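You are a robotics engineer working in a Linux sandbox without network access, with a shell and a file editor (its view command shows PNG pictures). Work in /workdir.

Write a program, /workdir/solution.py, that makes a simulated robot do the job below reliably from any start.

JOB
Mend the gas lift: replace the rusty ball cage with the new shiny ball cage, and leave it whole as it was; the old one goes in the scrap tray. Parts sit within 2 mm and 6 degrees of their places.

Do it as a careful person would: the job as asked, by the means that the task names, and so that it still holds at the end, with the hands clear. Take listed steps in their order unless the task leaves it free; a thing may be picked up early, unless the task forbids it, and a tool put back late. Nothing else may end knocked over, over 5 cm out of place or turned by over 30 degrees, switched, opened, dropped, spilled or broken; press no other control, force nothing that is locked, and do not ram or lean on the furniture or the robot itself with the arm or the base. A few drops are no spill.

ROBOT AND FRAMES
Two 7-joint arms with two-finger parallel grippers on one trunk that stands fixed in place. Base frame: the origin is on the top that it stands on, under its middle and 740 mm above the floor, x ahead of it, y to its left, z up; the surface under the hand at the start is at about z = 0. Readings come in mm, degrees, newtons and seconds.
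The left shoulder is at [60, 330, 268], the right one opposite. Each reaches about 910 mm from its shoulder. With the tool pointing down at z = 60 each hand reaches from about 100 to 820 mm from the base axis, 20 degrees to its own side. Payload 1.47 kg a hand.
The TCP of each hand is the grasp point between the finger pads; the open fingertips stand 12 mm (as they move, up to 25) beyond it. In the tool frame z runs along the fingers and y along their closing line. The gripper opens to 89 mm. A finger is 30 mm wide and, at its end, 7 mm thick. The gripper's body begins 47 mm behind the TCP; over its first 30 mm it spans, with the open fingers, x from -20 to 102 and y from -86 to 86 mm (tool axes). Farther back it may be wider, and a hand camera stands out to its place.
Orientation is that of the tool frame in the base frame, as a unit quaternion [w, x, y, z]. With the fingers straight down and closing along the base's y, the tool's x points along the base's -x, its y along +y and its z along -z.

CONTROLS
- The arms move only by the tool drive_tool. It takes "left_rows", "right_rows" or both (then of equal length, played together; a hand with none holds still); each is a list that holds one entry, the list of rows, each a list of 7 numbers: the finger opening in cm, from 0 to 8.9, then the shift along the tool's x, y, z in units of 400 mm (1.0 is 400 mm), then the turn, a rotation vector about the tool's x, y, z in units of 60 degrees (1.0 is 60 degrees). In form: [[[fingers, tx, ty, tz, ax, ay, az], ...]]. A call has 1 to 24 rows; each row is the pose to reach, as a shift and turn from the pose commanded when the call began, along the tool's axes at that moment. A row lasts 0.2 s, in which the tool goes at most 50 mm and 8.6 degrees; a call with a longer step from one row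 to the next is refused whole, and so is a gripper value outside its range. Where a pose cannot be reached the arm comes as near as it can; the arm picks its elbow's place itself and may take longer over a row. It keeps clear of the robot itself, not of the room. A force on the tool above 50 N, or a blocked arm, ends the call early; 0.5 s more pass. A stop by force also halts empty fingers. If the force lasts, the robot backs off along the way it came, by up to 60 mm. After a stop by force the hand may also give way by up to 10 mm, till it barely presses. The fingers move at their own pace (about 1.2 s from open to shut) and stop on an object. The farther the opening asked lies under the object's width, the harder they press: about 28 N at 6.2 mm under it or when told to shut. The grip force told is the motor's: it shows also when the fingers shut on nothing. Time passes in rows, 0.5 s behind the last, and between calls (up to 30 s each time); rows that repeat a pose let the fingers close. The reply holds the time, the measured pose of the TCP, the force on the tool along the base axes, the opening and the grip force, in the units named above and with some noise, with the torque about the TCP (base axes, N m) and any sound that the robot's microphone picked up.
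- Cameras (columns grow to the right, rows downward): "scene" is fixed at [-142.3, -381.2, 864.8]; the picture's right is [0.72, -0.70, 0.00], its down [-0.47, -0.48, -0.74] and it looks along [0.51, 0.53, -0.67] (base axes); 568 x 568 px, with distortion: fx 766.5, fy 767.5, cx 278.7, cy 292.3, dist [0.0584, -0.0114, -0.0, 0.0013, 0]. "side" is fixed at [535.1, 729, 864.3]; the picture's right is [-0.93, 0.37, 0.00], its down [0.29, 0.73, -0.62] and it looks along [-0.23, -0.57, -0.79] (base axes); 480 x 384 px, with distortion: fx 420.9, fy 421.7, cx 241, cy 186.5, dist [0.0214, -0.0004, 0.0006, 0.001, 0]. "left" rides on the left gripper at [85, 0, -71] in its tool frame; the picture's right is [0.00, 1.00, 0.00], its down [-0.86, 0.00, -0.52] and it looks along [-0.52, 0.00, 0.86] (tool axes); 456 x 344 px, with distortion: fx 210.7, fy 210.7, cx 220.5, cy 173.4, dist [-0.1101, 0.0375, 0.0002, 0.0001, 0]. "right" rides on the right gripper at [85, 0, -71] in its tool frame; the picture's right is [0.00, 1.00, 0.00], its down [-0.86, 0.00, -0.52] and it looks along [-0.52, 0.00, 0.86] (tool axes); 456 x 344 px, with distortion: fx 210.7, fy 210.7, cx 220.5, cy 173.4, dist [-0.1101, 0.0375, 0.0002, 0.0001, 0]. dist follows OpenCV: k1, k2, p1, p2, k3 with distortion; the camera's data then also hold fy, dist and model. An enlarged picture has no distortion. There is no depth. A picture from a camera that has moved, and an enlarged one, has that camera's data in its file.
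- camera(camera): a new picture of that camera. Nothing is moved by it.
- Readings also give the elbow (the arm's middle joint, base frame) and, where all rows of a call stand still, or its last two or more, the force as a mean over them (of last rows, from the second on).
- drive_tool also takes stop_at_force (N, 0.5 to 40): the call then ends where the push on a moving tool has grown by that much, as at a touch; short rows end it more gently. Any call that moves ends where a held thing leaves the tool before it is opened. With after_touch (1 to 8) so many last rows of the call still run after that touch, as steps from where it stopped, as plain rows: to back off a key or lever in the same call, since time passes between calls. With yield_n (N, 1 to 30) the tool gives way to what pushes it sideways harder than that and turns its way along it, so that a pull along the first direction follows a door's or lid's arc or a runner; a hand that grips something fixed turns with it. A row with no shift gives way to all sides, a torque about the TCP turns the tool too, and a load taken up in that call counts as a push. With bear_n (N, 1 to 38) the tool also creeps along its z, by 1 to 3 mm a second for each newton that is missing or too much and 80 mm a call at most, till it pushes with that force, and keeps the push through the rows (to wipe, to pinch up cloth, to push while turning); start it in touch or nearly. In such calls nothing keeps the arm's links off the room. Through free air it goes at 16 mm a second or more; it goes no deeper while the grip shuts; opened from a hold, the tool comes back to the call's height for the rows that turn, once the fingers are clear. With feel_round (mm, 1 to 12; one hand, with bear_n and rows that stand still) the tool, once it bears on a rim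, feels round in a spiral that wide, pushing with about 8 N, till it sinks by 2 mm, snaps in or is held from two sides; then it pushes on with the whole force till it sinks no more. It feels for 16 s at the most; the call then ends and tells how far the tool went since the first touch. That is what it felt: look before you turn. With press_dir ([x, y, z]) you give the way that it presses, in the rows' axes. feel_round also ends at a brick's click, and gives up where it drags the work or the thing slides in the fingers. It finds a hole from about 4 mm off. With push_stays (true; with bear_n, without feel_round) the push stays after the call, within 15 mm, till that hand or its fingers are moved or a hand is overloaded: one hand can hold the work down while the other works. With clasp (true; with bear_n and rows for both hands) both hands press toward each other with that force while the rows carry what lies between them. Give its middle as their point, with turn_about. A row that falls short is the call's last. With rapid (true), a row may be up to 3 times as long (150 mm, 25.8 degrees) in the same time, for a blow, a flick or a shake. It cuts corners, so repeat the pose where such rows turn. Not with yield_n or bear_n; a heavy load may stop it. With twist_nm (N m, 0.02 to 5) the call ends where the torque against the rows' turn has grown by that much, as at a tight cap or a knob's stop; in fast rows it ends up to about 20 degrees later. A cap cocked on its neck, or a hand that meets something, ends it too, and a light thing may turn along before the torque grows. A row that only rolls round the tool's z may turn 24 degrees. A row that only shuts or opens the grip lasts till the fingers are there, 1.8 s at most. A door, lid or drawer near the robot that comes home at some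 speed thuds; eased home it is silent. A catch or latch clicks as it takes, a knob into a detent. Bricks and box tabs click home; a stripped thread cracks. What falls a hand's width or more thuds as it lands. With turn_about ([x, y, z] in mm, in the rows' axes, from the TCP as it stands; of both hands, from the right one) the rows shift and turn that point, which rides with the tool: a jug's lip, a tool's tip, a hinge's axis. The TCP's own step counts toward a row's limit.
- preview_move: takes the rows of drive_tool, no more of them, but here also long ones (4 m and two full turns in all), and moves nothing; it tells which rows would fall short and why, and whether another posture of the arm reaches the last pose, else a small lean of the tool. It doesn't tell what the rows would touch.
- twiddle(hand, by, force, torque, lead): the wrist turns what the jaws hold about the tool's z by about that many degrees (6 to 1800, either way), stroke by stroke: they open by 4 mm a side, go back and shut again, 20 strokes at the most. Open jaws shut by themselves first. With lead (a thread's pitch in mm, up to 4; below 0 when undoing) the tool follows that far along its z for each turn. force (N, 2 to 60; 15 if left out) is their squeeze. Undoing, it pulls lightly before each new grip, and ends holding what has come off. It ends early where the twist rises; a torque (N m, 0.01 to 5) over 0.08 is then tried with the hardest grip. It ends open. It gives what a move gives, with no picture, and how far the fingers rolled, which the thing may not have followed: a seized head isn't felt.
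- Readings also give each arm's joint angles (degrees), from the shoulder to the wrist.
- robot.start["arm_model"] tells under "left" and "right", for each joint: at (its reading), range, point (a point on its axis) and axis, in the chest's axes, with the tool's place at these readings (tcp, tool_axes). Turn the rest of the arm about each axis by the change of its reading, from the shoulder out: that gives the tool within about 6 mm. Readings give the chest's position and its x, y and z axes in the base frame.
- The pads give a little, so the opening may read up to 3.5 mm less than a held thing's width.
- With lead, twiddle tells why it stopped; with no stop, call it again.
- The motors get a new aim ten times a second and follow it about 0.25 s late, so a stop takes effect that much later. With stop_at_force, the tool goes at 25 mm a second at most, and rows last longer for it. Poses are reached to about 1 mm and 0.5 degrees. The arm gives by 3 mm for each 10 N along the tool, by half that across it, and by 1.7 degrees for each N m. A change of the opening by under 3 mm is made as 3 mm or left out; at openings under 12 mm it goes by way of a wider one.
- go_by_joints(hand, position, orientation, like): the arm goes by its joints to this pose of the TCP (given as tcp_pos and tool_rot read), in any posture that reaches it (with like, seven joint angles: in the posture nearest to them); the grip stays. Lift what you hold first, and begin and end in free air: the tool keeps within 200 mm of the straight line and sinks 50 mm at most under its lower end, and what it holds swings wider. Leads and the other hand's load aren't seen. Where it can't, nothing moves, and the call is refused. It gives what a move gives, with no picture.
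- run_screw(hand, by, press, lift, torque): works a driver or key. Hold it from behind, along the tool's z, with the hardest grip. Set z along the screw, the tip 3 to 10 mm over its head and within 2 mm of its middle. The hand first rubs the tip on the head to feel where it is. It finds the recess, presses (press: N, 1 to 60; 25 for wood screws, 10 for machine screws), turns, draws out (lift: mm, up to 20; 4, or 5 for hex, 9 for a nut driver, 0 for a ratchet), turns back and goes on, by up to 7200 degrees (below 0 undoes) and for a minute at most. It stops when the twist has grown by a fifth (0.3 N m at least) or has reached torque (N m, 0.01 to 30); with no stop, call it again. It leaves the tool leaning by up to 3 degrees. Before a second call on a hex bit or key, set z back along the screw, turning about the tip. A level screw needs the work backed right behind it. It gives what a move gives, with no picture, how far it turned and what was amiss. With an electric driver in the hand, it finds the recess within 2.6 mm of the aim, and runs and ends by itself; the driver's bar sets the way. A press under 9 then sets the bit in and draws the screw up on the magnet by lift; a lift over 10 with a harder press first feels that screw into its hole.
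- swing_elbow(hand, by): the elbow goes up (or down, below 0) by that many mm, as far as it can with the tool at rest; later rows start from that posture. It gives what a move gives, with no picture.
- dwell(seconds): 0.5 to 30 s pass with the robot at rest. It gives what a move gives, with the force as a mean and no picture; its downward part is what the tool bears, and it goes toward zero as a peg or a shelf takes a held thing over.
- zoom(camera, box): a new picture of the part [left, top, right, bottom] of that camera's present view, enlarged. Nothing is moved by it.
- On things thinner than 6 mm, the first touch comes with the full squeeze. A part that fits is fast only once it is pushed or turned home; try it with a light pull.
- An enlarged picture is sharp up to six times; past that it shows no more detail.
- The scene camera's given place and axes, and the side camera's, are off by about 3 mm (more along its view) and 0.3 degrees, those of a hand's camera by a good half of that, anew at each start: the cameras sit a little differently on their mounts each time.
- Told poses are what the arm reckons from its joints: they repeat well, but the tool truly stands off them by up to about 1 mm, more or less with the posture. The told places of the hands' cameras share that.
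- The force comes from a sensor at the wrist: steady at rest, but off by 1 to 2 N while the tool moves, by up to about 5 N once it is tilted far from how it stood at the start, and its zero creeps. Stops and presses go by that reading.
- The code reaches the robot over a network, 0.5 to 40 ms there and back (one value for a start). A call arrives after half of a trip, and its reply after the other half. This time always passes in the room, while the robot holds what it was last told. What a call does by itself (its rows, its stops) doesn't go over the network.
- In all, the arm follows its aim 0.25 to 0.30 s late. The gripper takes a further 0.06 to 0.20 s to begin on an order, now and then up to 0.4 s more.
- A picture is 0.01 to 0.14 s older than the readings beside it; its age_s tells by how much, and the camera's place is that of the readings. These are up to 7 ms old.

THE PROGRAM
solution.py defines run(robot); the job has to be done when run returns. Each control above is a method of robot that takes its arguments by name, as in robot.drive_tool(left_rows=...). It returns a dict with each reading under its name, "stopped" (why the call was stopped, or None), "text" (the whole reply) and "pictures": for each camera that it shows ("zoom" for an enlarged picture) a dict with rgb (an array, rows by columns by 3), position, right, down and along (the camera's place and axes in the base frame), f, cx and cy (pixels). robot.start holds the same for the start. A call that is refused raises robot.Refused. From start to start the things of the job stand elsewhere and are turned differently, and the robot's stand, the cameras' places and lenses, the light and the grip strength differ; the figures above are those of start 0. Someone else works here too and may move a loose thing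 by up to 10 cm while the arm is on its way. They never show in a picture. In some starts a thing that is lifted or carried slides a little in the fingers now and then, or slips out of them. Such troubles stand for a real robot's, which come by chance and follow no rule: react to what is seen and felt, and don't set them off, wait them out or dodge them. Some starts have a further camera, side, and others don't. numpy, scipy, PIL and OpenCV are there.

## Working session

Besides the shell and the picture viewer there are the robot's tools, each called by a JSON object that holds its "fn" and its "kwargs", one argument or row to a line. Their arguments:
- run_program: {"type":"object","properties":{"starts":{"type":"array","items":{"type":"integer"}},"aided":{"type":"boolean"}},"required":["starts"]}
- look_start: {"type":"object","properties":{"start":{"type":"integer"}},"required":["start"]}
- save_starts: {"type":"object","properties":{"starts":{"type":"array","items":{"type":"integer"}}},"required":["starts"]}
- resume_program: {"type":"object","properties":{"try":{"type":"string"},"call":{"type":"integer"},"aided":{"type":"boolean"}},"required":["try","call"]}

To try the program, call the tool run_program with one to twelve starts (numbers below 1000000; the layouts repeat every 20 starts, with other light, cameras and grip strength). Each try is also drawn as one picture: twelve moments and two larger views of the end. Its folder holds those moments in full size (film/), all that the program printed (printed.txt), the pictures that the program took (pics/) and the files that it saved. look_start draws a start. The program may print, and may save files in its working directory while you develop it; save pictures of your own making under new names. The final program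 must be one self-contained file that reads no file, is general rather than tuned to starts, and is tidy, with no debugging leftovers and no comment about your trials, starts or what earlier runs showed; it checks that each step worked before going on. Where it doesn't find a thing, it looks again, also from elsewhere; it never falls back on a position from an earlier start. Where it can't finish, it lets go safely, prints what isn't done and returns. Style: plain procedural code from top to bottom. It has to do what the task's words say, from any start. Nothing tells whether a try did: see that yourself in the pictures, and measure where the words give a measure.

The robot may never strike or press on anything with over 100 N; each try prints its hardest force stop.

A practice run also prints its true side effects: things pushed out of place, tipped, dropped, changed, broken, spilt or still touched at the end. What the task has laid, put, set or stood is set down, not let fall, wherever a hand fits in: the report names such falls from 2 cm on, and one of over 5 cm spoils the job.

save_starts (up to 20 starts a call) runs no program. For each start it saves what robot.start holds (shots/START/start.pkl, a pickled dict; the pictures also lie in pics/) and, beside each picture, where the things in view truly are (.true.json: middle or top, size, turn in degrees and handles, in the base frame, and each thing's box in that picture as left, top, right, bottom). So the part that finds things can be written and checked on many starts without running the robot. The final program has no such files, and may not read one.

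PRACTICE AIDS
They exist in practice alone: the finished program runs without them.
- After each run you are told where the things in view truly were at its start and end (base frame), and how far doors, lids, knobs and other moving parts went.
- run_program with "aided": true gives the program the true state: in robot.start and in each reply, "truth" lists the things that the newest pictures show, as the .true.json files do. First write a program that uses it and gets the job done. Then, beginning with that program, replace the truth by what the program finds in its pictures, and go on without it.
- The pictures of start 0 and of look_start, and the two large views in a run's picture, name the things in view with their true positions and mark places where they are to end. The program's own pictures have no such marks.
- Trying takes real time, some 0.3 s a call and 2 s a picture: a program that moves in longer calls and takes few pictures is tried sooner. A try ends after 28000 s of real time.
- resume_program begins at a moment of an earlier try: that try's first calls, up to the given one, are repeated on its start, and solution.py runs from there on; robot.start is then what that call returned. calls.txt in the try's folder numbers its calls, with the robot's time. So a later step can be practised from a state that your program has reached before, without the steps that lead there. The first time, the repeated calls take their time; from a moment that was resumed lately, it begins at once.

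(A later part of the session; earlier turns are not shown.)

{"fn": "run_program", "kwargs": {
  "starts": [1300,1301,1302,1303,1304,1305,1306,1307,1308,1309,1310,1311]
}}

```text
start 1300: the program ran to its end; ended at 281 s after 263 calls; force stops 0; side effects: none; picture: runs/059_start1300/film.png
truly, at the start (base frame, mm): shiny ball cage middle [305.0, 20.0, 25.0], turned -90.0 degrees; lift tube middle [375.0, 150.0, 107.0], turned -90.0 degrees; end washer middle [375.0, 150.0, 171.0], turned -90.0 degrees; retaining cap middle [375.0, 150.0, 183.0], turned -90.0 degrees; scrap tray top [425.0, -164.0, 4.0], turned -92.0 degrees; scrap tray middle [425.0, -164.0, 13.0], turned -92.0 degrees
truly, at the end (base frame, mm): shiny ball cage middle [375.0, 150.0, 160.0], turned -89.0 degrees; lift tube middle [375.0, 150.0, 107.0], turned -86.0 degrees; end washer middle [375.0, 150.0, 171.0], turned -85.0 degrees; retaining cap middle [375.0, 150.0, 183.0], turned -89.0 degrees; rusty ball cage middle [427.0, -165.0, 7.0], turned -82.0 degrees; scrap tray top [425.0, -164.0, 4.0], turned -92.0 degrees; scrap tray middle [425.0, -164.0, 13.0], turned -92.0 degrees
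Done.

start 1301: the program ran to its end; ended at 278 s after 263 calls; force stops 0; side effects: none; picture: runs/059_start1301/film.png
truly, at the start (base frame, mm): shiny ball cage middle [305.0, -30.0, 25.0], turned -90.0 degrees; lift tube middle [375.0, 100.0, 107.0], turned -90.0 degrees; end washer middle [375.0, 100.0, 171.0], turned -90.0 degrees; retaining cap middle [375.0, 100.0, 183.0], turned -90.0 degrees; scrap tray top [238.0, -118.0, 4.0], turned 93.0 degrees; leaflet middle [570.0, 86.0, 133.0], turned -75.0 degrees
truly, at the end (base frame, mm): shiny ball cage middle [375.0, 100.0, 160.0], turned -90.0 degrees; lift tube middle [375.0, 100.0, 107.0], turned -90.0 degrees; end washer middle [375.0, 100.0, 171.0], turned -89.0 degrees; retaining cap middle [375.0, 100.0, 183.0], turned -89.0 degrees; rusty ball cage middle [239.0, -118.0, 7.0], turned -90.0 degrees; scrap tray top [238.0, -118.0, 4.0], turned 93.0 degrees; scrap tray middle [238.0, -118.0, 13.0], turned 93.0 degrees; leaflet middle [570.0, 86.0, 133.0], turned -75.0 degrees
Done.

start 1302: the program ran to its end; ended at 301 s after 284 calls; force stops 0; side effects: none; picture: runs/059_start1302/film.png
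truly, at the start (base frame, mm): shiny ball cage middle [205.0, -80.0, 25.0], turned -90.0 degrees; lift tube middle [275.0, 50.0, 107.0], turned -90.0 degrees; end washer middle [275.0, 50.0, 171.0], turned -90.0 degrees; retaining cap middle [275.0, 50.0, 183.0], turned -90.0 degrees; scrap tray top [247.0, -244.0, 4.0], turned -66.0 degrees; scrap tray middle [247.0, -244.0, 13.0], turned -66.0 degrees; leaflet middle [536.0, 104.0, 133.0], turned -83.0 degrees
truly, at the end (base frame, mm): shiny ball cage middle [275.0, 50.0, 160.0], turned -87.0 degrees; lift tube middle [274.0, 50.0, 107.0], turned -90.0 degrees; end washer middle [275.0, 50.0, 171.0], turned -90.0 degrees; retaining cap middle [275.0, 50.0, 183.0], turned -89.0 degrees; rusty ball cage middle [248.0, -247.0, 7.0], turned -87.0 degrees; scrap tray top [247.0, -244.0, 4.0], turned -66.0 degrees; scrap tray middle [247.0, -244.0, 13.0], turned -66.0 degrees; leaflet middle [536.0, 104.0, 133.0], turned -83.0 degrees; pen pot middle [595.0, 540.0, 49.0], turned -90.0 degrees
Once more: the rusty cage did not come free.
Done.

start 1303: the program ran to its end; ended at 274 s after 262 calls; force stops 0; side effects: none; picture: runs/059_start1303/film.png
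truly, at the start (base frame, mm): shiny ball cage middle [305.0, -130.0, 25.0], turned -90.0 degrees; lift tube middle [375.0, 0.0, 107.0], turned -90.0 degrees; end washer middle [375.0, 0.0, 171.0], turned -90.0 degrees; retaining cap middle [375.0, 0.0, 183.0], turned -90.0 degrees; scrap tray top [345.0, -252.0, 4.0], turned -85.0 degrees; scrap tray middle [345.0, -252.0, 13.0], turned -85.0 degrees; leaflet middle [627.0, 5.0, 133.0], turned -75.0 degrees
truly, at the end (base frame, mm): shiny ball cage middle [375.0, 0.0, 160.0], turned -81.0 degrees; lift tube middle [374.0, 0.0, 107.0], turned -86.0 degrees; end washer middle [375.0, 0.0, 171.0], turned -86.0 degrees; retaining cap middle [375.0, 0.0, 183.0], turned -89.0 degrees; rusty ball cage middle [350.0, -256.0, 7.0], turned -90.0 degrees; scrap tray top [345.0, -252.0, 4.0], turned -85.0 degrees; scrap tray middle [345.0, -252.0, 13.0], turned -85.0 degrees; leaflet middle [627.0, 5.0, 133.0], turned -75.0 degrees
Done.

start 1304: the program ran to its end; ended at 290 s after 265 calls; force stops 0; side effects: none; picture: runs/059_start1304/film.png
truly, at the start (base frame, mm): shiny ball cage middle [305.0, -180.0, 25.0], turned -90.0 degrees; lift tube middle [375.0, -50.0, 107.0], turned -90.0 degrees; end washer middle [375.0, -50.0, 171.0], turned -90.0 degrees; retaining cap middle [375.0, -50.0, 183.0], turned -90.0 degrees; scrap tray top [265.0, -317.0, 4.0], turned -75.0 degrees; scrap tray middle [265.0, -317.0, 13.0], turned -75.0 degrees; leaflet middle [568.0, 60.0, 133.0], turned -87.0 degrees
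truly, at the end (base frame, mm): shiny ball cage middle [375.0, -50.0, 160.0], turned -86.0 degrees; lift tube middle [374.0, -50.0, 107.0], turned -90.0 degrees; end washer middle [375.0, -50.0, 171.0], turned -90.0 degrees; retaining cap middle [375.0, -50.0, 183.0], turned -89.0 degrees; rusty ball cage middle [265.0, -322.0, 7.0], turned -90.0 degrees; scrap tray top [265.0, -317.0, 4.0], turned -75.0 degrees; leaflet middle [568.0, 60.0, 133.0], turned -87.0 degrees; scrap tray middle [265.0, -317.0, 13.0], turned -75.0 degrees
Done.

start 1305: the program ran to its end; ended at 381 s after 364 calls; force stops 0; side effects: none; picture: runs/059_start1305/film.png
truly, at the start (base frame, mm): shiny ball cage middle [305.0, -130.0, 25.0], turned -90.0 degrees; lift tube middle [375.0, 0.0, 107.0], turned -90.0 degrees; end washer middle [375.0, 0.0, 171.0], turned -90.0 degrees; retaining cap middle [375.0, 0.0, 183.0], turned -90.0 degrees; scrap tray top [481.0, -171.0, 4.0], turned -94.0 degrees; leaflet middle [556.0, 127.0, 133.0], turned -93.0 degrees
truly, at the end (base frame, mm): shiny ball cage middle [375.0, 0.0, 160.0], turned -88.0 degrees; lift tube middle [375.0, -1.0, 107.0], turned -89.0 degrees; end washer middle [375.0, 0.0, 171.0], turned -88.0 degrees; retaining cap middle [375.0, 0.0, 183.0], turned -89.0 degrees; rusty ball cage middle [483.0, -171.0, 7.0], turned -85.0 degrees; scrap tray top [481.0, -171.0, 4.0], turned -94.0 degrees; scrap tray middle [481.0, -171.0, 13.0], turned -94.0 degrees; leaflet middle [556.0, 127.0, 133.0], turned -93.0 degrees
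Once more: the rusty cage did not come free.
Once more: the washer had shifted on the tube.
Done.

start 1306: the program ran to its end; ended at 496 s after 438 calls; force stops 0; side effects: none; picture: runs/059_start1306/film.png
truly, at the start (base frame, mm): shiny ball cage middle [305.0, -130.0, 25.0], turned -90.0 degrees; lift tube middle [375.0, 0.0, 107.0], turned -90.0 degrees; end washer middle [375.0, 0.0, 171.0], turned -90.0 degrees; retaining cap middle [375.0, 0.0, 183.0], turned -90.0 degrees; scrap tray top [416.0, -157.0, 4.0], turned 28.0 degrees; scrap tray middle [416.0, -157.0, 13.0], turned 28.0 degrees
truly, at the end (base frame, mm): shiny ball cage middle [375.0, 0.0, 160.0], turned -84.0 degrees; lift tube middle [375.0, 0.0, 107.0], turned -90.0 degrees; end washer middle [375.0, 0.0, 171.0], turned -90.0 degrees; retaining cap middle [375.0, 0.0, 183.0], turned 91.0 degrees; rusty ball cage middle [417.0, -161.0, 7.0], turned -89.0 degrees; scrap tray top [416.0, -157.0, 4.0], turned 28.0 degrees; scrap tray middle [416.0, -157.0, 13.0], turned 28.0 degrees
Once more: the cap slipped out of the fingers.
Once more: the cap lay in a tight place.
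Once more: the cap lay in a tight place.
Once more: the cap has to be stood up first.
Once more: the cap has to be stood up first.
Done.

start 1307: the program ran to its end; ended at 357 s after 330 calls; force stops 0; side effects: none; picture: runs/059_start1307/film.png
truly, at the start (base frame, mm): shiny ball cage middle [305.0, -80.0, 25.0], turned -90.0 degrees; lift tube middle [375.0, 50.0, 107.0], turned -90.0 degrees; end washer middle [375.0, 50.0, 171.0], turned -90.0 degrees; retaining cap middle [375.0, 50.0, 183.0], turned -90.0 degrees; scrap tray top [426.0, -129.0, 4.0], turned -122.0 degrees; leaflet middle [665.0, 134.0, 133.0], turned -91.0 degrees; scrap tray middle [426.0, -129.0, 13.0], turned -122.0 degrees
truly, at the end (base frame, mm): shiny ball cage middle [375.0, 50.0, 160.0], turned -86.0 degrees; lift tube middle [375.0, 50.0, 107.0], turned -87.0 degrees; end washer middle [375.0, 50.0, 171.0], turned -133.0 degrees; retaining cap middle [375.0, 50.0, 183.0], turned -89.0 degrees; rusty ball cage middle [428.0, -132.0, 7.0], turned -86.0 degrees; scrap tray top [426.0, -129.0, 4.0], turned -122.0 degrees; scrap tray middle [426.0, -129.0, 13.0], turned -122.0 degrees
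Once more: the tube slipped out of the fingers.
Once more: the end washer lay in a tight place.
Done.

start 1308: the program ran to its end; ended at 480 s after 435 calls; force stops 0; side effects: none; picture: runs/059_start1308/film.png
truly, at the start (base frame, mm): shiny ball cage middle [305.0, -130.0, 25.0], turned -90.0 degrees; lift tube middle [375.0, 0.0, 107.0], turned -90.0 degrees; end washer middle [375.0, 0.0, 171.0], turned -90.0 degrees; retaining cap middle [375.0, 0.0, 183.0], turned -90.0 degrees; scrap tray top [390.0, -247.0, 4.0], turned -52.0 degrees; leaflet middle [627.0, 104.0, 133.0], turned -80.0 degrees; scrap tray middle [390.0, -247.0, 13.0], turned -52.0 degrees
truly, at the end (base frame, mm): shiny ball cage middle [375.0, 0.0, 160.0], turned -89.0 degrees; lift tube middle [375.0, 1.0, 107.0], turned -89.0 degrees; end washer middle [375.0, 0.0, 171.0], turned -26.0 degrees; retaining cap middle [375.0, 0.0, 183.0], turned -91.0 degrees; rusty ball cage middle [392.0, -250.0, 7.0], turned -90.0 degrees; scrap tray top [390.0, -247.0, 4.0], turned -52.0 degrees; scrap tray middle [390.0, -247.0, 13.0], turned -52.0 degrees
Once more: the end washer slipped out of the fingers.
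Once more: the fingers met something above the end washer.
Once more: the washer had shifted on the tube.
Done.

start 1309: the program ran to its end; ended at 386 s after 370 calls; force stops 0; side effects: none; picture: runs/059_start1309/film.png
truly, at the start (base frame, mm): shiny ball cage middle [305.0, -130.0, 25.0], turned -90.0 degrees; lift tube middle [375.0, 0.0, 107.0], turned -90.0 degrees; end washer middle [375.0, 0.0, 171.0], turned -90.0 degrees; retaining cap middle [375.0, 0.0, 183.0], turned -90.0 degrees; scrap tray top [180.0, -41.0, 4.0], turned -23.0 degrees; leaflet middle [566.0, 82.0, 133.0], turned -95.0 degrees; scrap tray middle [180.0, -41.0, 13.0], turned -23.0 degrees
truly, at the end (base frame, mm): shiny ball cage middle [375.0, 0.0, 160.0], turned -88.0 degrees; lift tube middle [375.0, -1.0, 107.0], turned -89.0 degrees; end washer middle [375.0, 0.0, 171.0], turned -98.0 degrees; retaining cap middle [375.0, 0.0, 183.0], turned -89.0 degrees; rusty ball cage middle [178.0, -41.0, 7.0], turned -88.0 degrees; scrap tray top [180.0, -41.0, 4.0], turned -23.0 degrees; scrap tray middle [180.0, -41.0, 13.0], turned -23.0 degrees; leaflet middle [566.0, 82.0, 133.0], turned -95.0 degrees
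Once more: the rusty cage did not come free.
Once more: the washer had shifted on the tube.
Done.

start 1310: the program ran to its end; ended at 361 s after 353 calls; force stops 0; side effects: none; picture: runs/059_start1310/film.png
truly, at the start (base frame, mm): shiny ball cage middle [205.0, 70.0, 25.0], turned -90.0 degrees; lift tube middle [275.0, 200.0, 107.0], turned -90.0 degrees; end washer middle [275.0, 200.0, 171.0], turned -90.0 degrees; retaining cap middle [275.0, 200.0, 183.0], turned -90.0 degrees; scrap tray top [175.0, -66.0, 4.0], turned -118.0 degrees; leaflet middle [535.0, 210.0, 133.0], turned -81.0 degrees; scrap tray middle [175.0, -66.0, 13.0], turned -118.0 degrees
truly, at the end (base frame, mm): shiny ball cage middle [275.0, 200.0, 160.0], turned -88.0 degrees; lift tube middle [276.0, 200.0, 107.0], turned -88.0 degrees; end washer middle [275.0, 200.0, 171.0], turned -87.0 degrees; retaining cap middle [275.0, 200.0, 183.0], turned -89.0 degrees; rusty ball cage middle [178.0, -68.0, 7.0], turned -89.0 degrees; scrap tray top [175.0, -66.0, 4.0], turned -118.0 degrees; scrap tray middle [175.0, -66.0, 13.0], turned -118.0 degrees
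Once more: the washer had shifted on the tube.
Done.

start 1311: the program ran to its end; ended at 353 s after 318 calls; force stops 0; side effects: none; picture: runs/059_start1311/film.png
truly, at the start (base frame, mm): shiny ball cage middle [255.0, -30.0, 25.0], turned -90.0 degrees; lift tube middle [325.0, 100.0, 107.0], turned -90.0 degrees; end washer middle [325.0, 100.0, 171.0], turned -90.0 degrees; retaining cap middle [325.0, 100.0, 183.0], turned -90.0 degrees; scrap tray top [300.0, -143.0, 4.0], turned -94.0 degrees; scrap tray middle [300.0, -143.0, 13.0], turned -94.0 degrees; leaflet middle [610.0, 30.0, 133.0], turned -93.0 degrees
truly, at the end (base frame, mm): shiny ball cage middle [325.0, 99.0, 160.0], turned -87.0 degrees; lift tube middle [325.0, 100.0, 107.0], turned -87.0 degrees; end washer middle [325.0, 100.0, 171.0], turned -85.0 degrees; retaining cap middle [325.0, 100.0, 183.0], turned -89.0 degrees; rusty ball cage middle [303.0, -145.0, 7.0], turned -83.0 degrees; scrap tray top [300.0, -143.0, 4.0], turned -94.0 degrees; scrap tray middle [300.0, -143.0, 13.0], turned -94.0 degrees; leaflet middle [610.0, 30.0, 133.0], turned -93.0 degrees
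Once more: the rusty cage did not come free.
Once more: the rusty cage slipped out of the fingers.
Done.
```

View /workdir/runs/059_start1306/film.png

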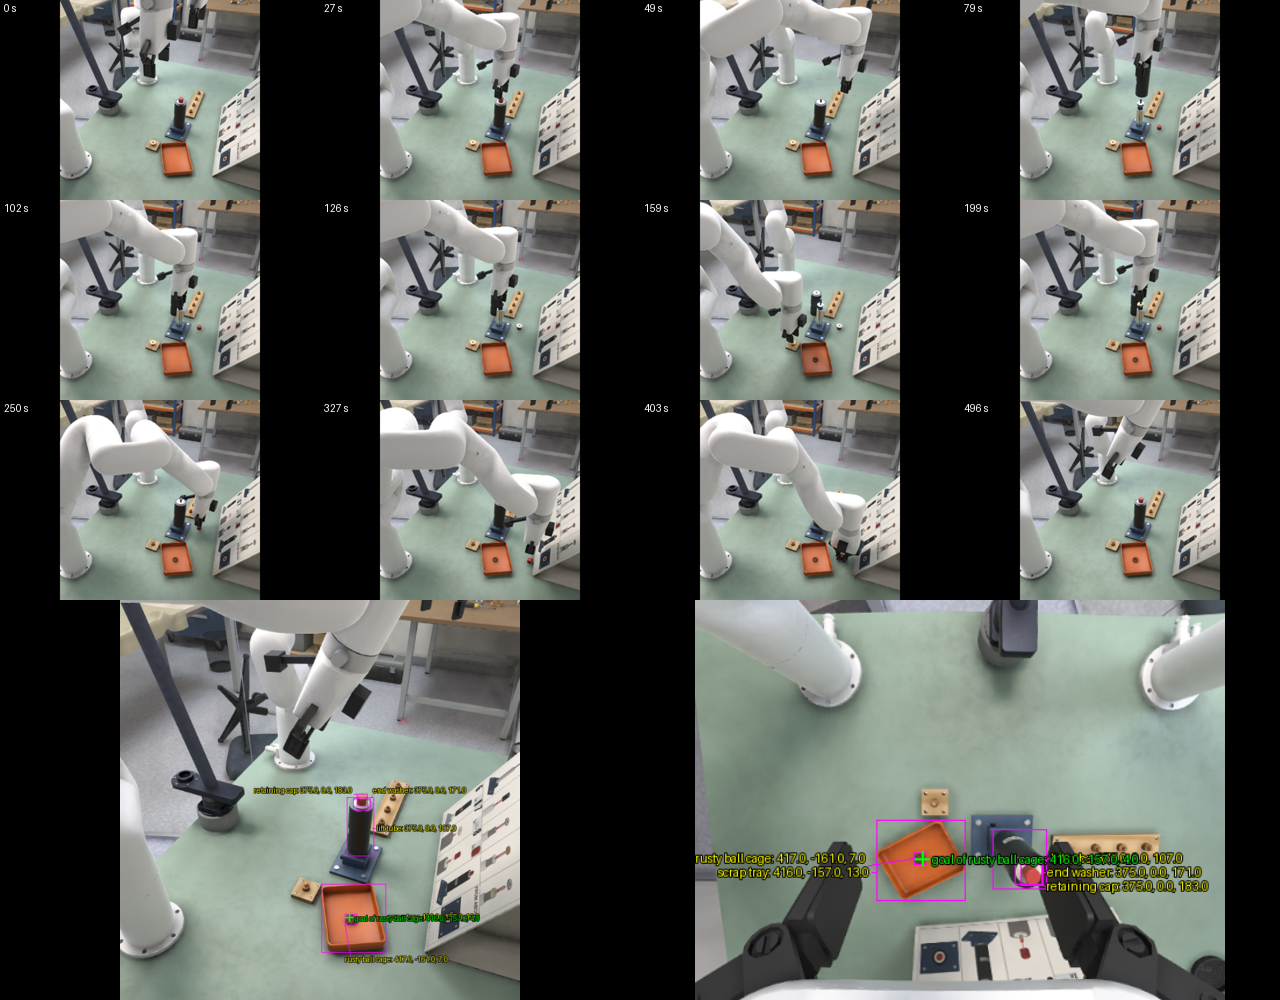

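View /workdir/runs/059_start1307/film.png

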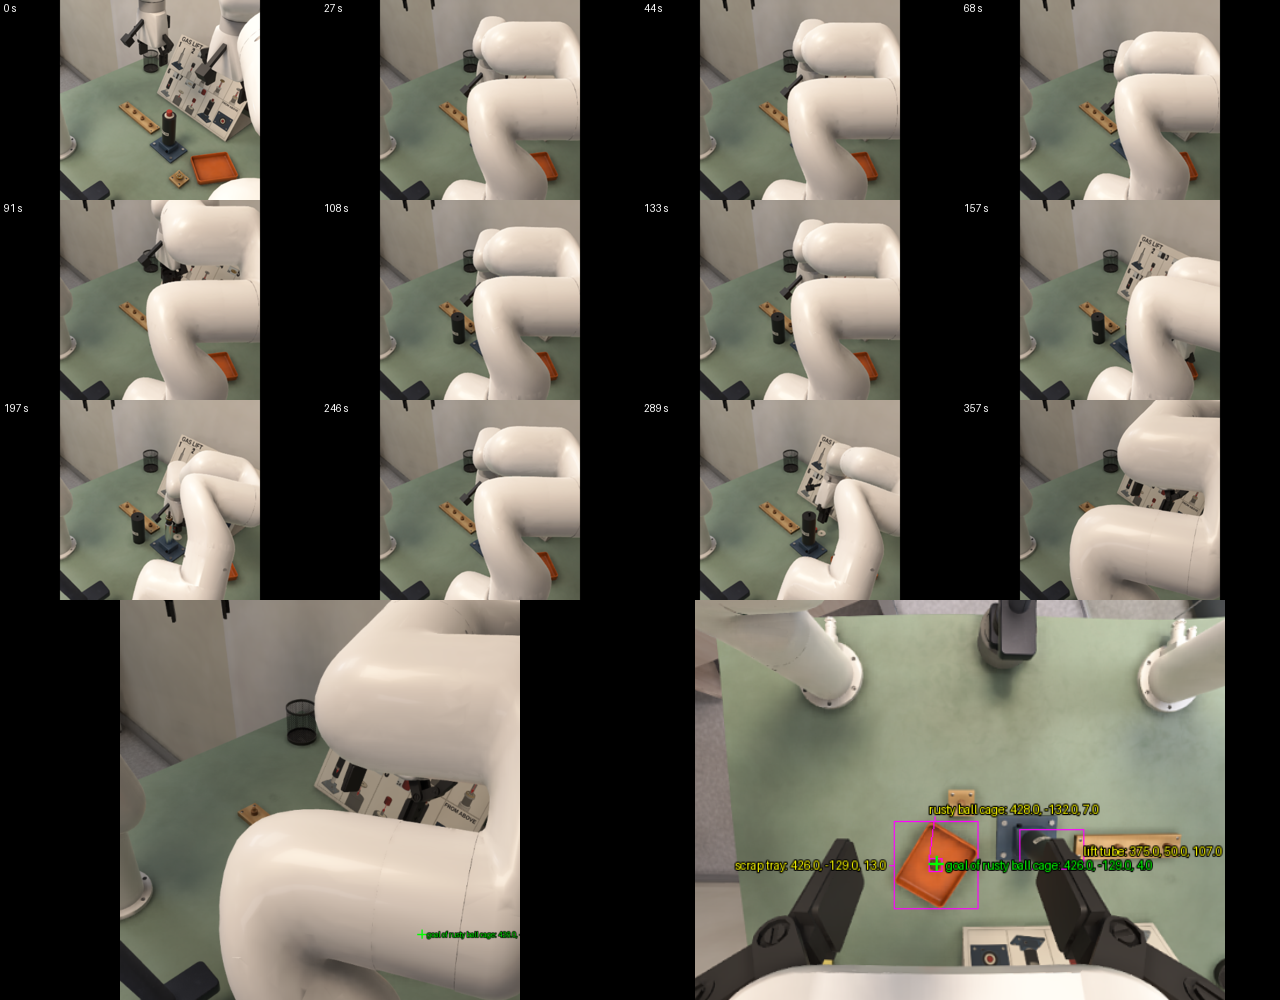

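```bash
cd /workdir && md5sum solution.py dev/final_v2.py && wc -l solution.py && grep -n -i -E "truth|open\(|pickle|imwrite|DEV|start [0-9]" solution.py | head; ls; ls dev | head -60
```

```text
b947dd50e31b8eb718c7d3dafa928324  solution.py
b947dd50e31b8eb718c7d3dafa928324  dev/final_v2.py
1253 solution.py
__pycache__
dev
pics
runs
shots
solution.py
src
start0
build.sh
c1.py
d1.py
e1.py
e2.py
e3.py
e4.py
e5.py
ed.py
final_v1.py
final_v2.py
holdfits.pkl
holds.pkl
hooks.py
inj.py
lg.sh
lib.py
mk.sh
off.py
r15.pkl
s1.py
sheet.py
sheet2.py
src_v1
src_v2
src_v3
src_v4
src_v5
src_v6
src_v7
src_v8
src_v9
t1.py
t10.py
t11.py
t12.py
t13.py
t14.py
t15.py
t16.py
t2.py
t3.py
t4.py
t5.py
t6.py
t7.py
t8.py
t9.py
tr.py
unused.py
vis0.py
x1.py
x10.py
x2.py
x3.py
x4.py
x5.py
x6.py
x7.py
```

{"fn": "run_program", "kwargs": {
  "starts": [1312,1313,1314,1315,1316,1317,1318,1319,1320,1321,1322,1323],
  "aided": false
}}

```text
start 1312: the program ran to its end; ended at 523 s after 453 calls; force stops 0; side effects: none; picture: runs/060_start1312/film.png
truly, at the start (base frame, mm): shiny ball cage middle [305.0, -30.0, 25.0], turned -90.0 degrees; lift tube middle [375.0, 100.0, 107.0], turned -90.0 degrees; end washer middle [375.0, 100.0, 171.0], turned -90.0 degrees; retaining cap middle [375.0, 100.0, 183.0], turned -90.0 degrees; scrap tray top [300.0, -146.0, 4.0], turned -60.0 degrees; scrap tray middle [300.0, -146.0, 13.0], turned -60.0 degrees
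truly, at the end (base frame, mm): shiny ball cage middle [375.0, 100.0, 160.0], turned -81.0 degrees; lift tube middle [374.0, 100.0, 107.0], turned -89.0 degrees; end washer middle [375.0, 100.0, 171.0], turned -89.0 degrees; retaining cap middle [375.0, 100.0, 183.0], turned -108.0 degrees; rusty ball cage middle [300.0, -147.0, 7.0], turned -82.0 degrees; scrap tray top [300.0, -146.0, 4.0], turned -60.0 degrees; scrap tray middle [300.0, -146.0, 13.0], turned -60.0 degrees
Once more: the rusty cage did not come free.
Once more: the cap slipped out of the fingers.
Once more: the cap lay in a tight place.
Once more: the cap has to be stood up first.
Once more: the cap has to be stood up first.
Once more: the cap has to be stood up first.
Done.

start 1313: the program ran to its end; ended at 428 s after 375 calls; force stops 0; side effects: none; picture: runs/060_start1313/film.png
truly, at the start (base frame, mm): shiny ball cage middle [305.0, -30.0, 25.0], turned -90.0 degrees; lift tube middle [375.0, 100.0, 107.0], turned -90.0 degrees; end washer middle [375.0, 100.0, 171.0], turned -90.0 degrees; retaining cap middle [375.0, 100.0, 183.0], turned -90.0 degrees; scrap tray top [240.0, -183.0, 4.0], turned -87.0 degrees
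truly, at the end (base frame, mm): shiny ball cage middle [375.0, 100.0, 160.0], turned -89.0 degrees; lift tube middle [375.0, 100.0, 107.0], turned -89.0 degrees; end washer middle [375.0, 100.0, 171.0], turned -85.0 degrees; retaining cap middle [375.0, 100.0, 183.0], turned -89.0 degrees; rusty ball cage middle [241.0, -182.0, 7.0], turned -87.0 degrees; scrap tray top [240.0, -183.0, 4.0], turned -87.0 degrees; scrap tray middle [240.0, -183.0, 13.0], turned -87.0 degrees
Once more: the rusty cage did not come free.
Once more: the washer had shifted on the tube.
Done.

start 1314: the program ran to its end; ended at 375 s after 359 calls; force stops 0; side effects: none; picture: runs/060_start1314/film.png
truly, at the start (base frame, mm): shiny ball cage middle [305.0, -80.0, 25.0], turned -90.0 degrees; lift tube middle [375.0, 50.0, 107.0], turned -90.0 degrees; end washer middle [375.0, 50.0, 171.0], turned -90.0 degrees; retaining cap middle [375.0, 50.0, 183.0], turned -90.0 degrees; scrap tray top [322.0, -239.0, 4.0], turned -116.0 degrees; scrap tray middle [322.0, -239.0, 13.0], turned -116.0 degrees
truly, at the end (base frame, mm): shiny ball cage middle [375.0, 50.0, 160.0], turned -90.0 degrees; lift tube middle [374.0, 50.0, 107.0], turned -89.0 degrees; end washer middle [375.0, 50.0, 171.0], turned -89.0 degrees; retaining cap middle [375.0, 50.0, 183.0], turned -90.0 degrees; rusty ball cage middle [325.0, -241.0, 7.0], turned -87.0 degrees; scrap tray top [322.0, -239.0, 4.0], turned -116.0 degrees; scrap tray middle [322.0, -239.0, 13.0], turned -116.0 degrees
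Once more: the washer had shifted on the tube.
Done.

start 1315: the program ran to its end; ended at 319 s after 288 calls; force stops 0; side effects: none; picture: runs/060_start1315/film.png
truly, at the start (base frame, mm): shiny ball cage middle [105.0, 70.0, 25.0], turned -90.0 degrees; lift tube middle [175.0, 200.0, 107.0], turned -90.0 degrees; end washer middle [175.0, 200.0, 171.0], turned -90.0 degrees; retaining cap middle [175.0, 200.0, 183.0], turned -90.0 degrees; scrap tray top [137.0, -79.0, 4.0], turned -80.0 degrees; leaflet middle [435.0, 214.0, 133.0], turned -83.0 degrees
truly, at the end (base frame, mm): shiny ball cage middle [175.0, 200.0, 160.0], turned -95.0 degrees; lift tube middle [175.0, 201.0, 107.0], turned -89.0 degrees; end washer middle [175.0, 200.0, 171.0], turned -90.0 degrees; retaining cap middle [175.0, 200.0, 183.0], turned -89.0 degrees; rusty ball cage middle [139.0, -80.0, 7.0], turned -88.0 degrees; scrap tray top [137.0, -79.0, 4.0], turned -80.0 degrees; scrap tray middle [137.0, -79.0, 13.0], turned -80.0 degrees; sticky notes middle [465.0, -250.0, 5.0], turned -98.0 degrees; leaflet middle [435.0, 214.0, 133.0], turned -83.0 degrees
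Once more: the rusty cage did not come free.
Done.

start 1316: the program ran to its end; ended at 307 s after 292 calls; force stops 0; side effects: none; picture: runs/060_start1316/film.png
truly, at the start (base frame, mm): shiny ball cage middle [255.0, 20.0, 25.0], turned -90.0 degrees; lift tube middle [325.0, 150.0, 107.0], turned -90.0 degrees; end washer middle [325.0, 150.0, 171.0], turned -90.0 degrees; retaining cap middle [325.0, 150.0, 183.0], turned -90.0 degrees; scrap tray top [307.0, -127.0, 4.0], turned -119.0 degrees
truly, at the end (base frame, mm): shiny ball cage middle [325.0, 150.0, 160.0], turned -88.0 degrees; lift tube middle [324.0, 150.0, 107.0], turned -90.0 degrees; end washer middle [325.0, 150.0, 171.0], turned -90.0 degrees; retaining cap middle [325.0, 150.0, 183.0], turned -89.0 degrees; rusty ball cage middle [309.0, -128.0, 7.0], turned -86.0 degrees; scrap tray top [307.0, -127.0, 4.0], turned -119.0 degrees; scrap tray middle [307.0, -127.0, 13.0], turned -119.0 degrees
Once more: the rusty cage did not come free.
Once more: the rusty cage did not come free.
Done.

start 1317: the program ran to its end; ended at 279 s after 262 calls; force stops 0; side effects: none; picture: runs/060_start1317/film.png
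truly, at the start (base frame, mm): shiny ball cage middle [305.0, -130.0, 25.0], turned -90.0 degrees; lift tube middle [375.0, 0.0, 107.0], turned -90.0 degrees; end washer middle [375.0, 0.0, 171.0], turned -90.0 degrees; retaining cap middle [375.0, 0.0, 183.0], turned -90.0 degrees; scrap tray top [273.0, -277.0, 4.0], turned -89.0 degrees; scrap tray middle [273.0, -277.0, 13.0], turned -89.0 degrees; leaflet middle [582.0, 122.0, 133.0], turned -93.0 degrees
truly, at the end (base frame, mm): shiny ball cage middle [375.0, 0.0, 160.0], turned -87.0 degrees; lift tube middle [375.0, 1.0, 107.0], turned -90.0 degrees; end washer middle [375.0, 0.0, 171.0], turned -90.0 degrees; retaining cap middle [375.0, 0.0, 183.0], turned -89.0 degrees; rusty ball cage middle [275.0, -278.0, 7.0], turned -90.0 degrees; scrap tray top [273.0, -277.0, 4.0], turned -89.0 degrees; scrap tray middle [273.0, -277.0, 13.0], turned -89.0 degrees
Done.

start 1318: the program ran to its end; ended at 288 s after 272 calls; force stops 0; side effects: none; picture: runs/060_start1318/film.png
truly, at the start (base frame, mm): shiny ball cage middle [255.0, -80.0, 25.0], turned -90.0 degrees; lift tube middle [325.0, 50.0, 107.0], turned -90.0 degrees; end washer middle [325.0, 50.0, 171.0], turned -90.0 degrees; retaining cap middle [325.0, 50.0, 183.0], turned -90.0 degrees; scrap tray top [426.0, -216.0, 4.0], turned -117.0 degrees; leaflet middle [481.0, 162.0, 133.0], turned -89.0 degrees
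truly, at the end (base frame, mm): shiny ball cage middle [325.0, 50.0, 160.0], turned -87.0 degrees; lift tube middle [325.0, 51.0, 107.0], turned -90.0 degrees; end washer middle [325.0, 50.0, 171.0], turned -90.0 degrees; retaining cap middle [325.0, 50.0, 183.0], turned -89.0 degrees; rusty ball cage middle [432.0, -219.0, 7.0], turned -90.0 degrees; scrap tray top [426.0, -216.0, 4.0], turned -117.0 degrees; scrap tray middle [426.0, -216.0, 13.0], turned -117.0 degrees; leaflet middle [481.0, 162.0, 133.0], turned -89.0 degrees
Done.

start 1319: the program ran to its end; ended at 305 s after 281 calls; force stops 0; side effects: none; picture: runs/060_start1319/film.png
truly, at the start (base frame, mm): shiny ball cage middle [205.0, 70.0, 25.0], turned -90.0 degrees; lift tube middle [275.0, 200.0, 107.0], turned -90.0 degrees; end washer middle [275.0, 200.0, 171.0], turned -90.0 degrees; retaining cap middle [275.0, 200.0, 183.0], turned -90.0 degrees; scrap tray top [266.0, -63.0, 4.0], turned -99.0 degrees; leaflet middle [508.0, 150.0, 133.0], turned -88.0 degrees; scrap tray middle [266.0, -63.0, 13.0], turned -99.0 degrees
truly, at the end (base frame, mm): shiny ball cage middle [275.0, 200.0, 160.0], turned -87.0 degrees; lift tube middle [274.0, 200.0, 107.0], turned -86.0 degrees; end washer middle [275.0, 200.0, 171.0], turned -86.0 degrees; retaining cap middle [275.0, 200.0, 183.0], turned -89.0 degrees; rusty ball cage middle [270.0, -65.0, 7.0], turned -87.0 degrees; scrap tray top [266.0, -63.0, 4.0], turned -99.0 degrees; scrap tray middle [266.0, -63.0, 13.0], turned -99.0 degrees; leaflet middle [508.0, 150.0, 133.0], turned -88.0 degrees
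Once more: the rusty cage did not come free.
Done.

start 1320: the program ran to its end; ended at 283 s after 265 calls; force stops 0; side effects: none; picture: runs/060_start1320/film.png
truly, at the start (base frame, mm): shiny ball cage middle [305.0, 20.0, 25.0], turned -90.0 degrees; lift tube middle [375.0, 150.0, 107.0], turned -90.0 degrees; end washer middle [375.0, 150.0, 171.0], turned -90.0 degrees; retaining cap middle [375.0, 150.0, 183.0], turned -90.0 degrees; scrap tray top [425.0, -164.0, 4.0], turned -92.0 degrees; scrap tray middle [425.0, -164.0, 13.0], turned -92.0 degrees; leaflet middle [638.0, 270.0, 133.0], turned -97.0 degrees
truly, at the end (base frame, mm): shiny ball cage middle [375.0, 150.0, 160.0], turned -89.0 degrees; lift tube middle [375.0, 151.0, 107.0], turned -90.0 degrees; end washer middle [375.0, 150.0, 171.0], turned -90.0 degrees; retaining cap middle [375.0, 150.0, 183.0], turned -89.0 degrees; rusty ball cage middle [429.0, -167.0, 7.0], turned -88.0 degrees; scrap tray top [425.0, -164.0, 4.0], turned -92.0 degrees; scrap tray middle [425.0, -164.0, 13.0], turned -92.0 degrees
Done.

start 1321: the program ran to its end; ended at 465 s after 426 calls; force stops 0; side effects: none; picture: runs/060_start1321/film.png
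truly, at the start (base frame, mm): shiny ball cage middle [305.0, -30.0, 25.0], turned -90.0 degrees; lift tube middle [375.0, 100.0, 107.0], turned -90.0 degrees; end washer middle [375.0, 100.0, 171.0], turned -90.0 degrees; retaining cap middle [375.0, 100.0, 183.0], turned -90.0 degrees; scrap tray top [238.0, -118.0, 4.0], turned 93.0 degrees; leaflet middle [570.0, 86.0, 133.0], turned -75.0 degrees
truly, at the end (base frame, mm): shiny ball cage middle [375.0, 100.0, 160.0], turned -90.0 degrees; lift tube middle [375.0, 100.0, 107.0], turned -90.0 degrees; end washer middle [375.0, 100.0, 171.0], turned -94.0 degrees; retaining cap middle [375.0, 100.0, 183.0], turned -89.0 degrees; rusty ball cage middle [241.0, -119.0, 7.0], turned -82.0 degrees; scrap tray top [238.0, -118.0, 4.0], turned 93.0 degrees; scrap tray middle [238.0, -118.0, 13.0], turned 93.0 degrees; leaflet middle [570.0, 86.0, 133.0], turned -75.0 degrees
Once more: the rusty cage did not come free.
Once more: the rusty cage did not come free.
Once more: the rusty cage did not come free.
Once more: the rusty cage did not come free.
Once more: the washer had shifted on the tube.
Done.

start 1322: the program ran to its end; ended at 311 s after 294 calls; force stops 0; side effects: none; picture: runs/060_start1322/film.png
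truly, at the start (base frame, mm): shiny ball cage middle [205.0, -80.0, 25.0], turned -90.0 degrees; lift tube middle [275.0, 50.0, 107.0], turned -90.0 degrees; end washer middle [275.0, 50.0, 171.0], turned -90.0 degrees; retaining cap middle [275.0, 50.0, 183.0], turned -90.0 degrees; scrap tray top [247.0, -244.0, 4.0], turned -66.0 degrees; leaflet middle [536.0, 104.0, 133.0], turned -83.0 degrees
truly, at the end (base frame, mm): shiny ball cage middle [275.0, 50.0, 160.0], turned -87.0 degrees; lift tube middle [275.0, 50.0, 107.0], turned -90.0 degrees; end washer middle [275.0, 50.0, 171.0], turned -90.0 degrees; retaining cap middle [275.0, 50.0, 183.0], turned -90.0 degrees; rusty ball cage middle [249.0, -248.0, 7.0], turned -83.0 degrees; scrap tray top [247.0, -244.0, 4.0], turned -66.0 degrees; scrap tray middle [247.0, -244.0, 13.0], turned -66.0 degrees; leaflet middle [536.0, 104.0, 133.0], turned -83.0 degrees; pen pot middle [595.0, 540.0, 49.0], turned -90.0 degrees
Once more: the rusty cage did not come free.
Once more: the rusty cage did not come free.
Done.

start 1323: the program ran to its end; ended at 268 s after 261 calls; force stops 0; side effects: none; picture: runs/060_start1323/film.png
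truly, at the start (base frame, mm): shiny ball cage middle [305.0, -130.0, 25.0], turned -90.0 degrees; lift tube middle [375.0, 0.0, 107.0], turned -90.0 degrees; end washer middle [375.0, 0.0, 171.0], turned -90.0 degrees; retaining cap middle [375.0, 0.0, 183.0], turned -90.0 degrees; scrap tray top [345.0, -252.0, 4.0], turned -85.0 degrees; scrap tray middle [345.0, -252.0, 13.0], turned -85.0 degrees
truly, at the end (base frame, mm): shiny ball cage middle [375.0, 0.0, 160.0], turned -92.0 degrees; lift tube middle [375.0, 0.0, 107.0], turned -90.0 degrees; end washer middle [375.0, 0.0, 171.0], turned -90.0 degrees; retaining cap middle [375.0, 0.0, 183.0], turned -89.0 degrees; rusty ball cage middle [347.0, -252.0, 7.0], turned -89.0 degrees; scrap tray top [345.0, -252.0, 4.0], turned -85.0 degrees; scrap tray middle [345.0, -252.0, 13.0], turned -85.0 degrees; leaflet middle [627.0, 5.0, 133.0], turned -75.0 degrees
Done.
```

View /workdir/runs/060_start1312/film.png

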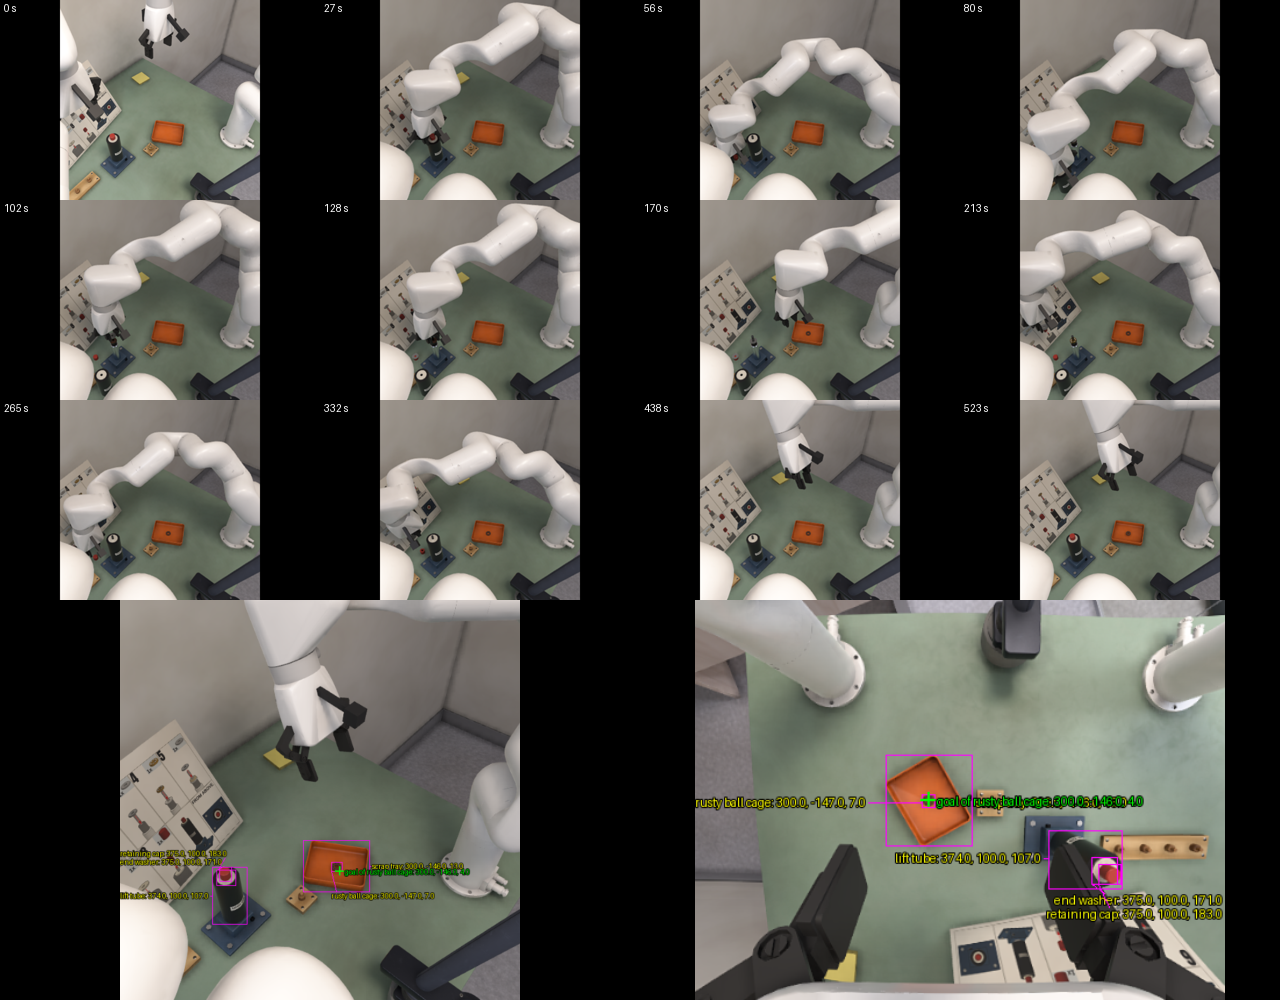

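View /workdir/runs/060_start1321/film.png

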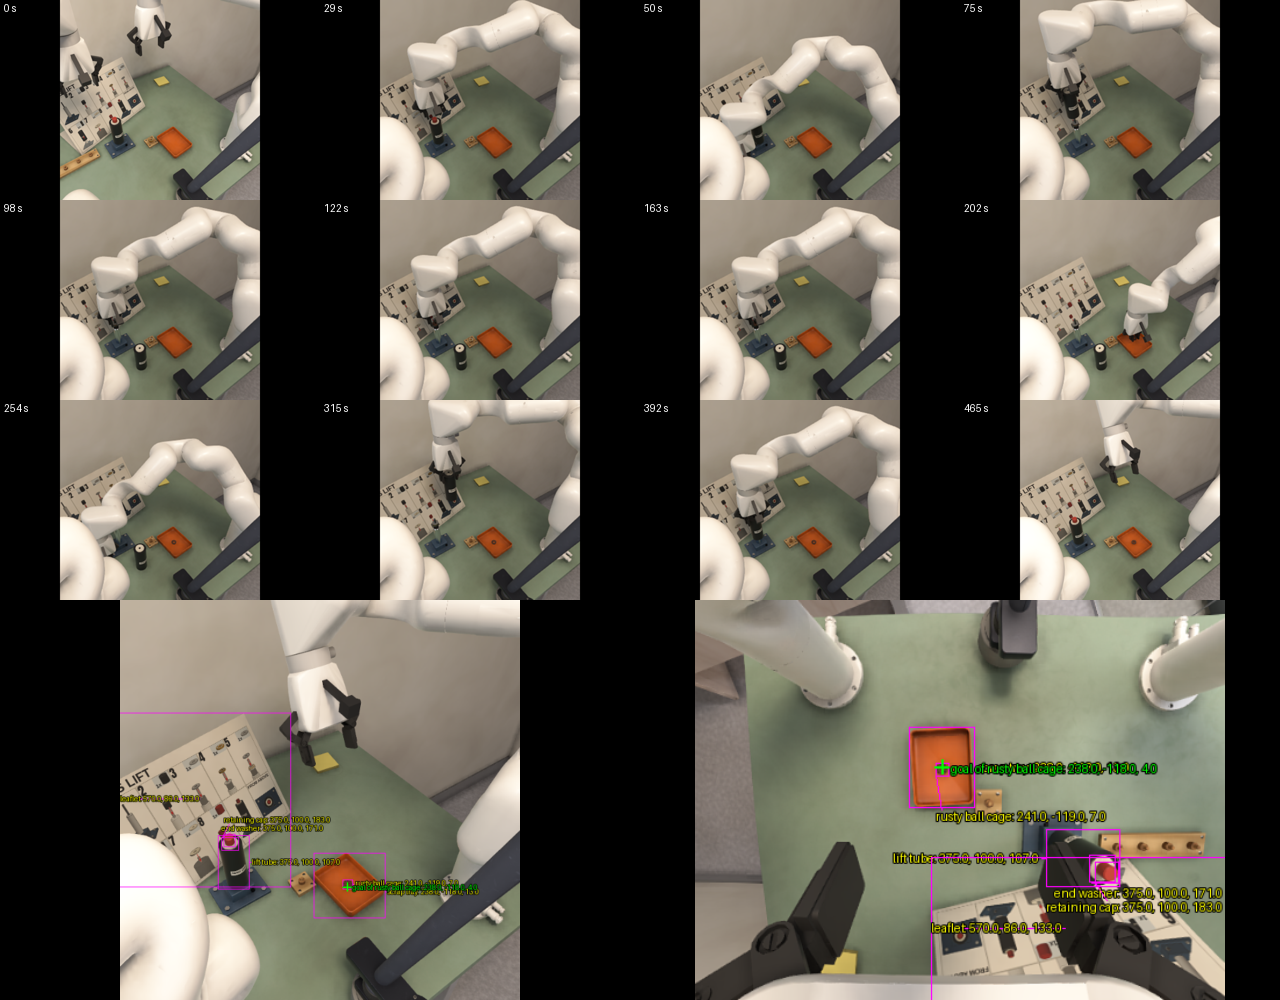

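```bash
cd /workdir && for d in runs/059_* runs/060_*; do echo "== $d"; cat $d/printed.txt; done; ls runs/060_start1321; ls runs/060_start1321/pics | wc -l
```

```text
== runs/059_start1300
Done.
== runs/059_start1301
Done.
== runs/059_start1302
Once more: the rusty cage did not come free.
Done.
== runs/059_start1303
Done.
== runs/059_start1304
Done.
== runs/059_start1305
Once more: the rusty cage did not come free.
Once more: the washer had shifted on the tube.
Done.
== runs/059_start1306
Once more: the cap slipped out of the fingers.
Once more: the cap lay in a tight place.
Once more: the cap lay in a tight place.
Once more: the cap has to be stood up first.
Once more: the cap has to be stood up first.
Done.
== runs/059_start1307
Once more: the tube slipped out of the fingers.
Once more: the end washer lay in a tight place.
Done.
== runs/059_start1308
Once more: the end washer slipped out of the fingers.
Once more: the fingers met something above the end washer.
Once more: the washer had shifted on the tube.
Done.
== runs/059_start1309
Once more: the rusty cage did not come free.
Once more: the washer had shifted on the tube.
Done.
== runs/059_start1310
Once more: the washer had shifted on the tube.
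Done.
== runs/059_start1311
Once more: the rusty cage did not come free.
Once more: the rusty cage slipped out of the fingers.
Done.
== runs/060_start1312
Once more: the rusty cage did not come free.
Once more: the cap slipped out of the fingers.
Once more: the cap lay in a tight place.
Once more: the cap has to be stood up first.
Once more: the cap has to be stood up first.
Once more: the cap has to be stood up first.
Done.
== runs/060_start1313
Once more: the rusty cage did not come free.
Once more: the washer had shifted on the tube.
Done.
== runs/060_start1314
Once more: the washer had shifted on the tube.
Done.
== runs/060_start1315
Once more: the rusty cage did not come free.
Done.
== runs/060_start1316
Once more: the rusty cage did not come free.
Once more: the rusty cage did not come free.
Done.
== runs/060_start1317
Done.
== runs/060_start1318
Done.
== runs/060_start1319
Once more: the rusty cage did not come free.
Done.
== runs/060_start1320
Done.
== runs/060_start1321
Once more: the rusty cage did not come free.
Once more: the rusty cage did not come free.
Once more: the rusty cage did not come free.
Once more: the rusty cage did not come free.
Once more: the washer had shifted on the tube.
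Done.
== runs/060_start1322
Once more: the rusty cage did not come free.
Once more: the rusty cage did not come free.
Done.
== runs/060_start1323
Done.
calls.txt
film
film.png
pics
printed.txt
solution.py
160
```

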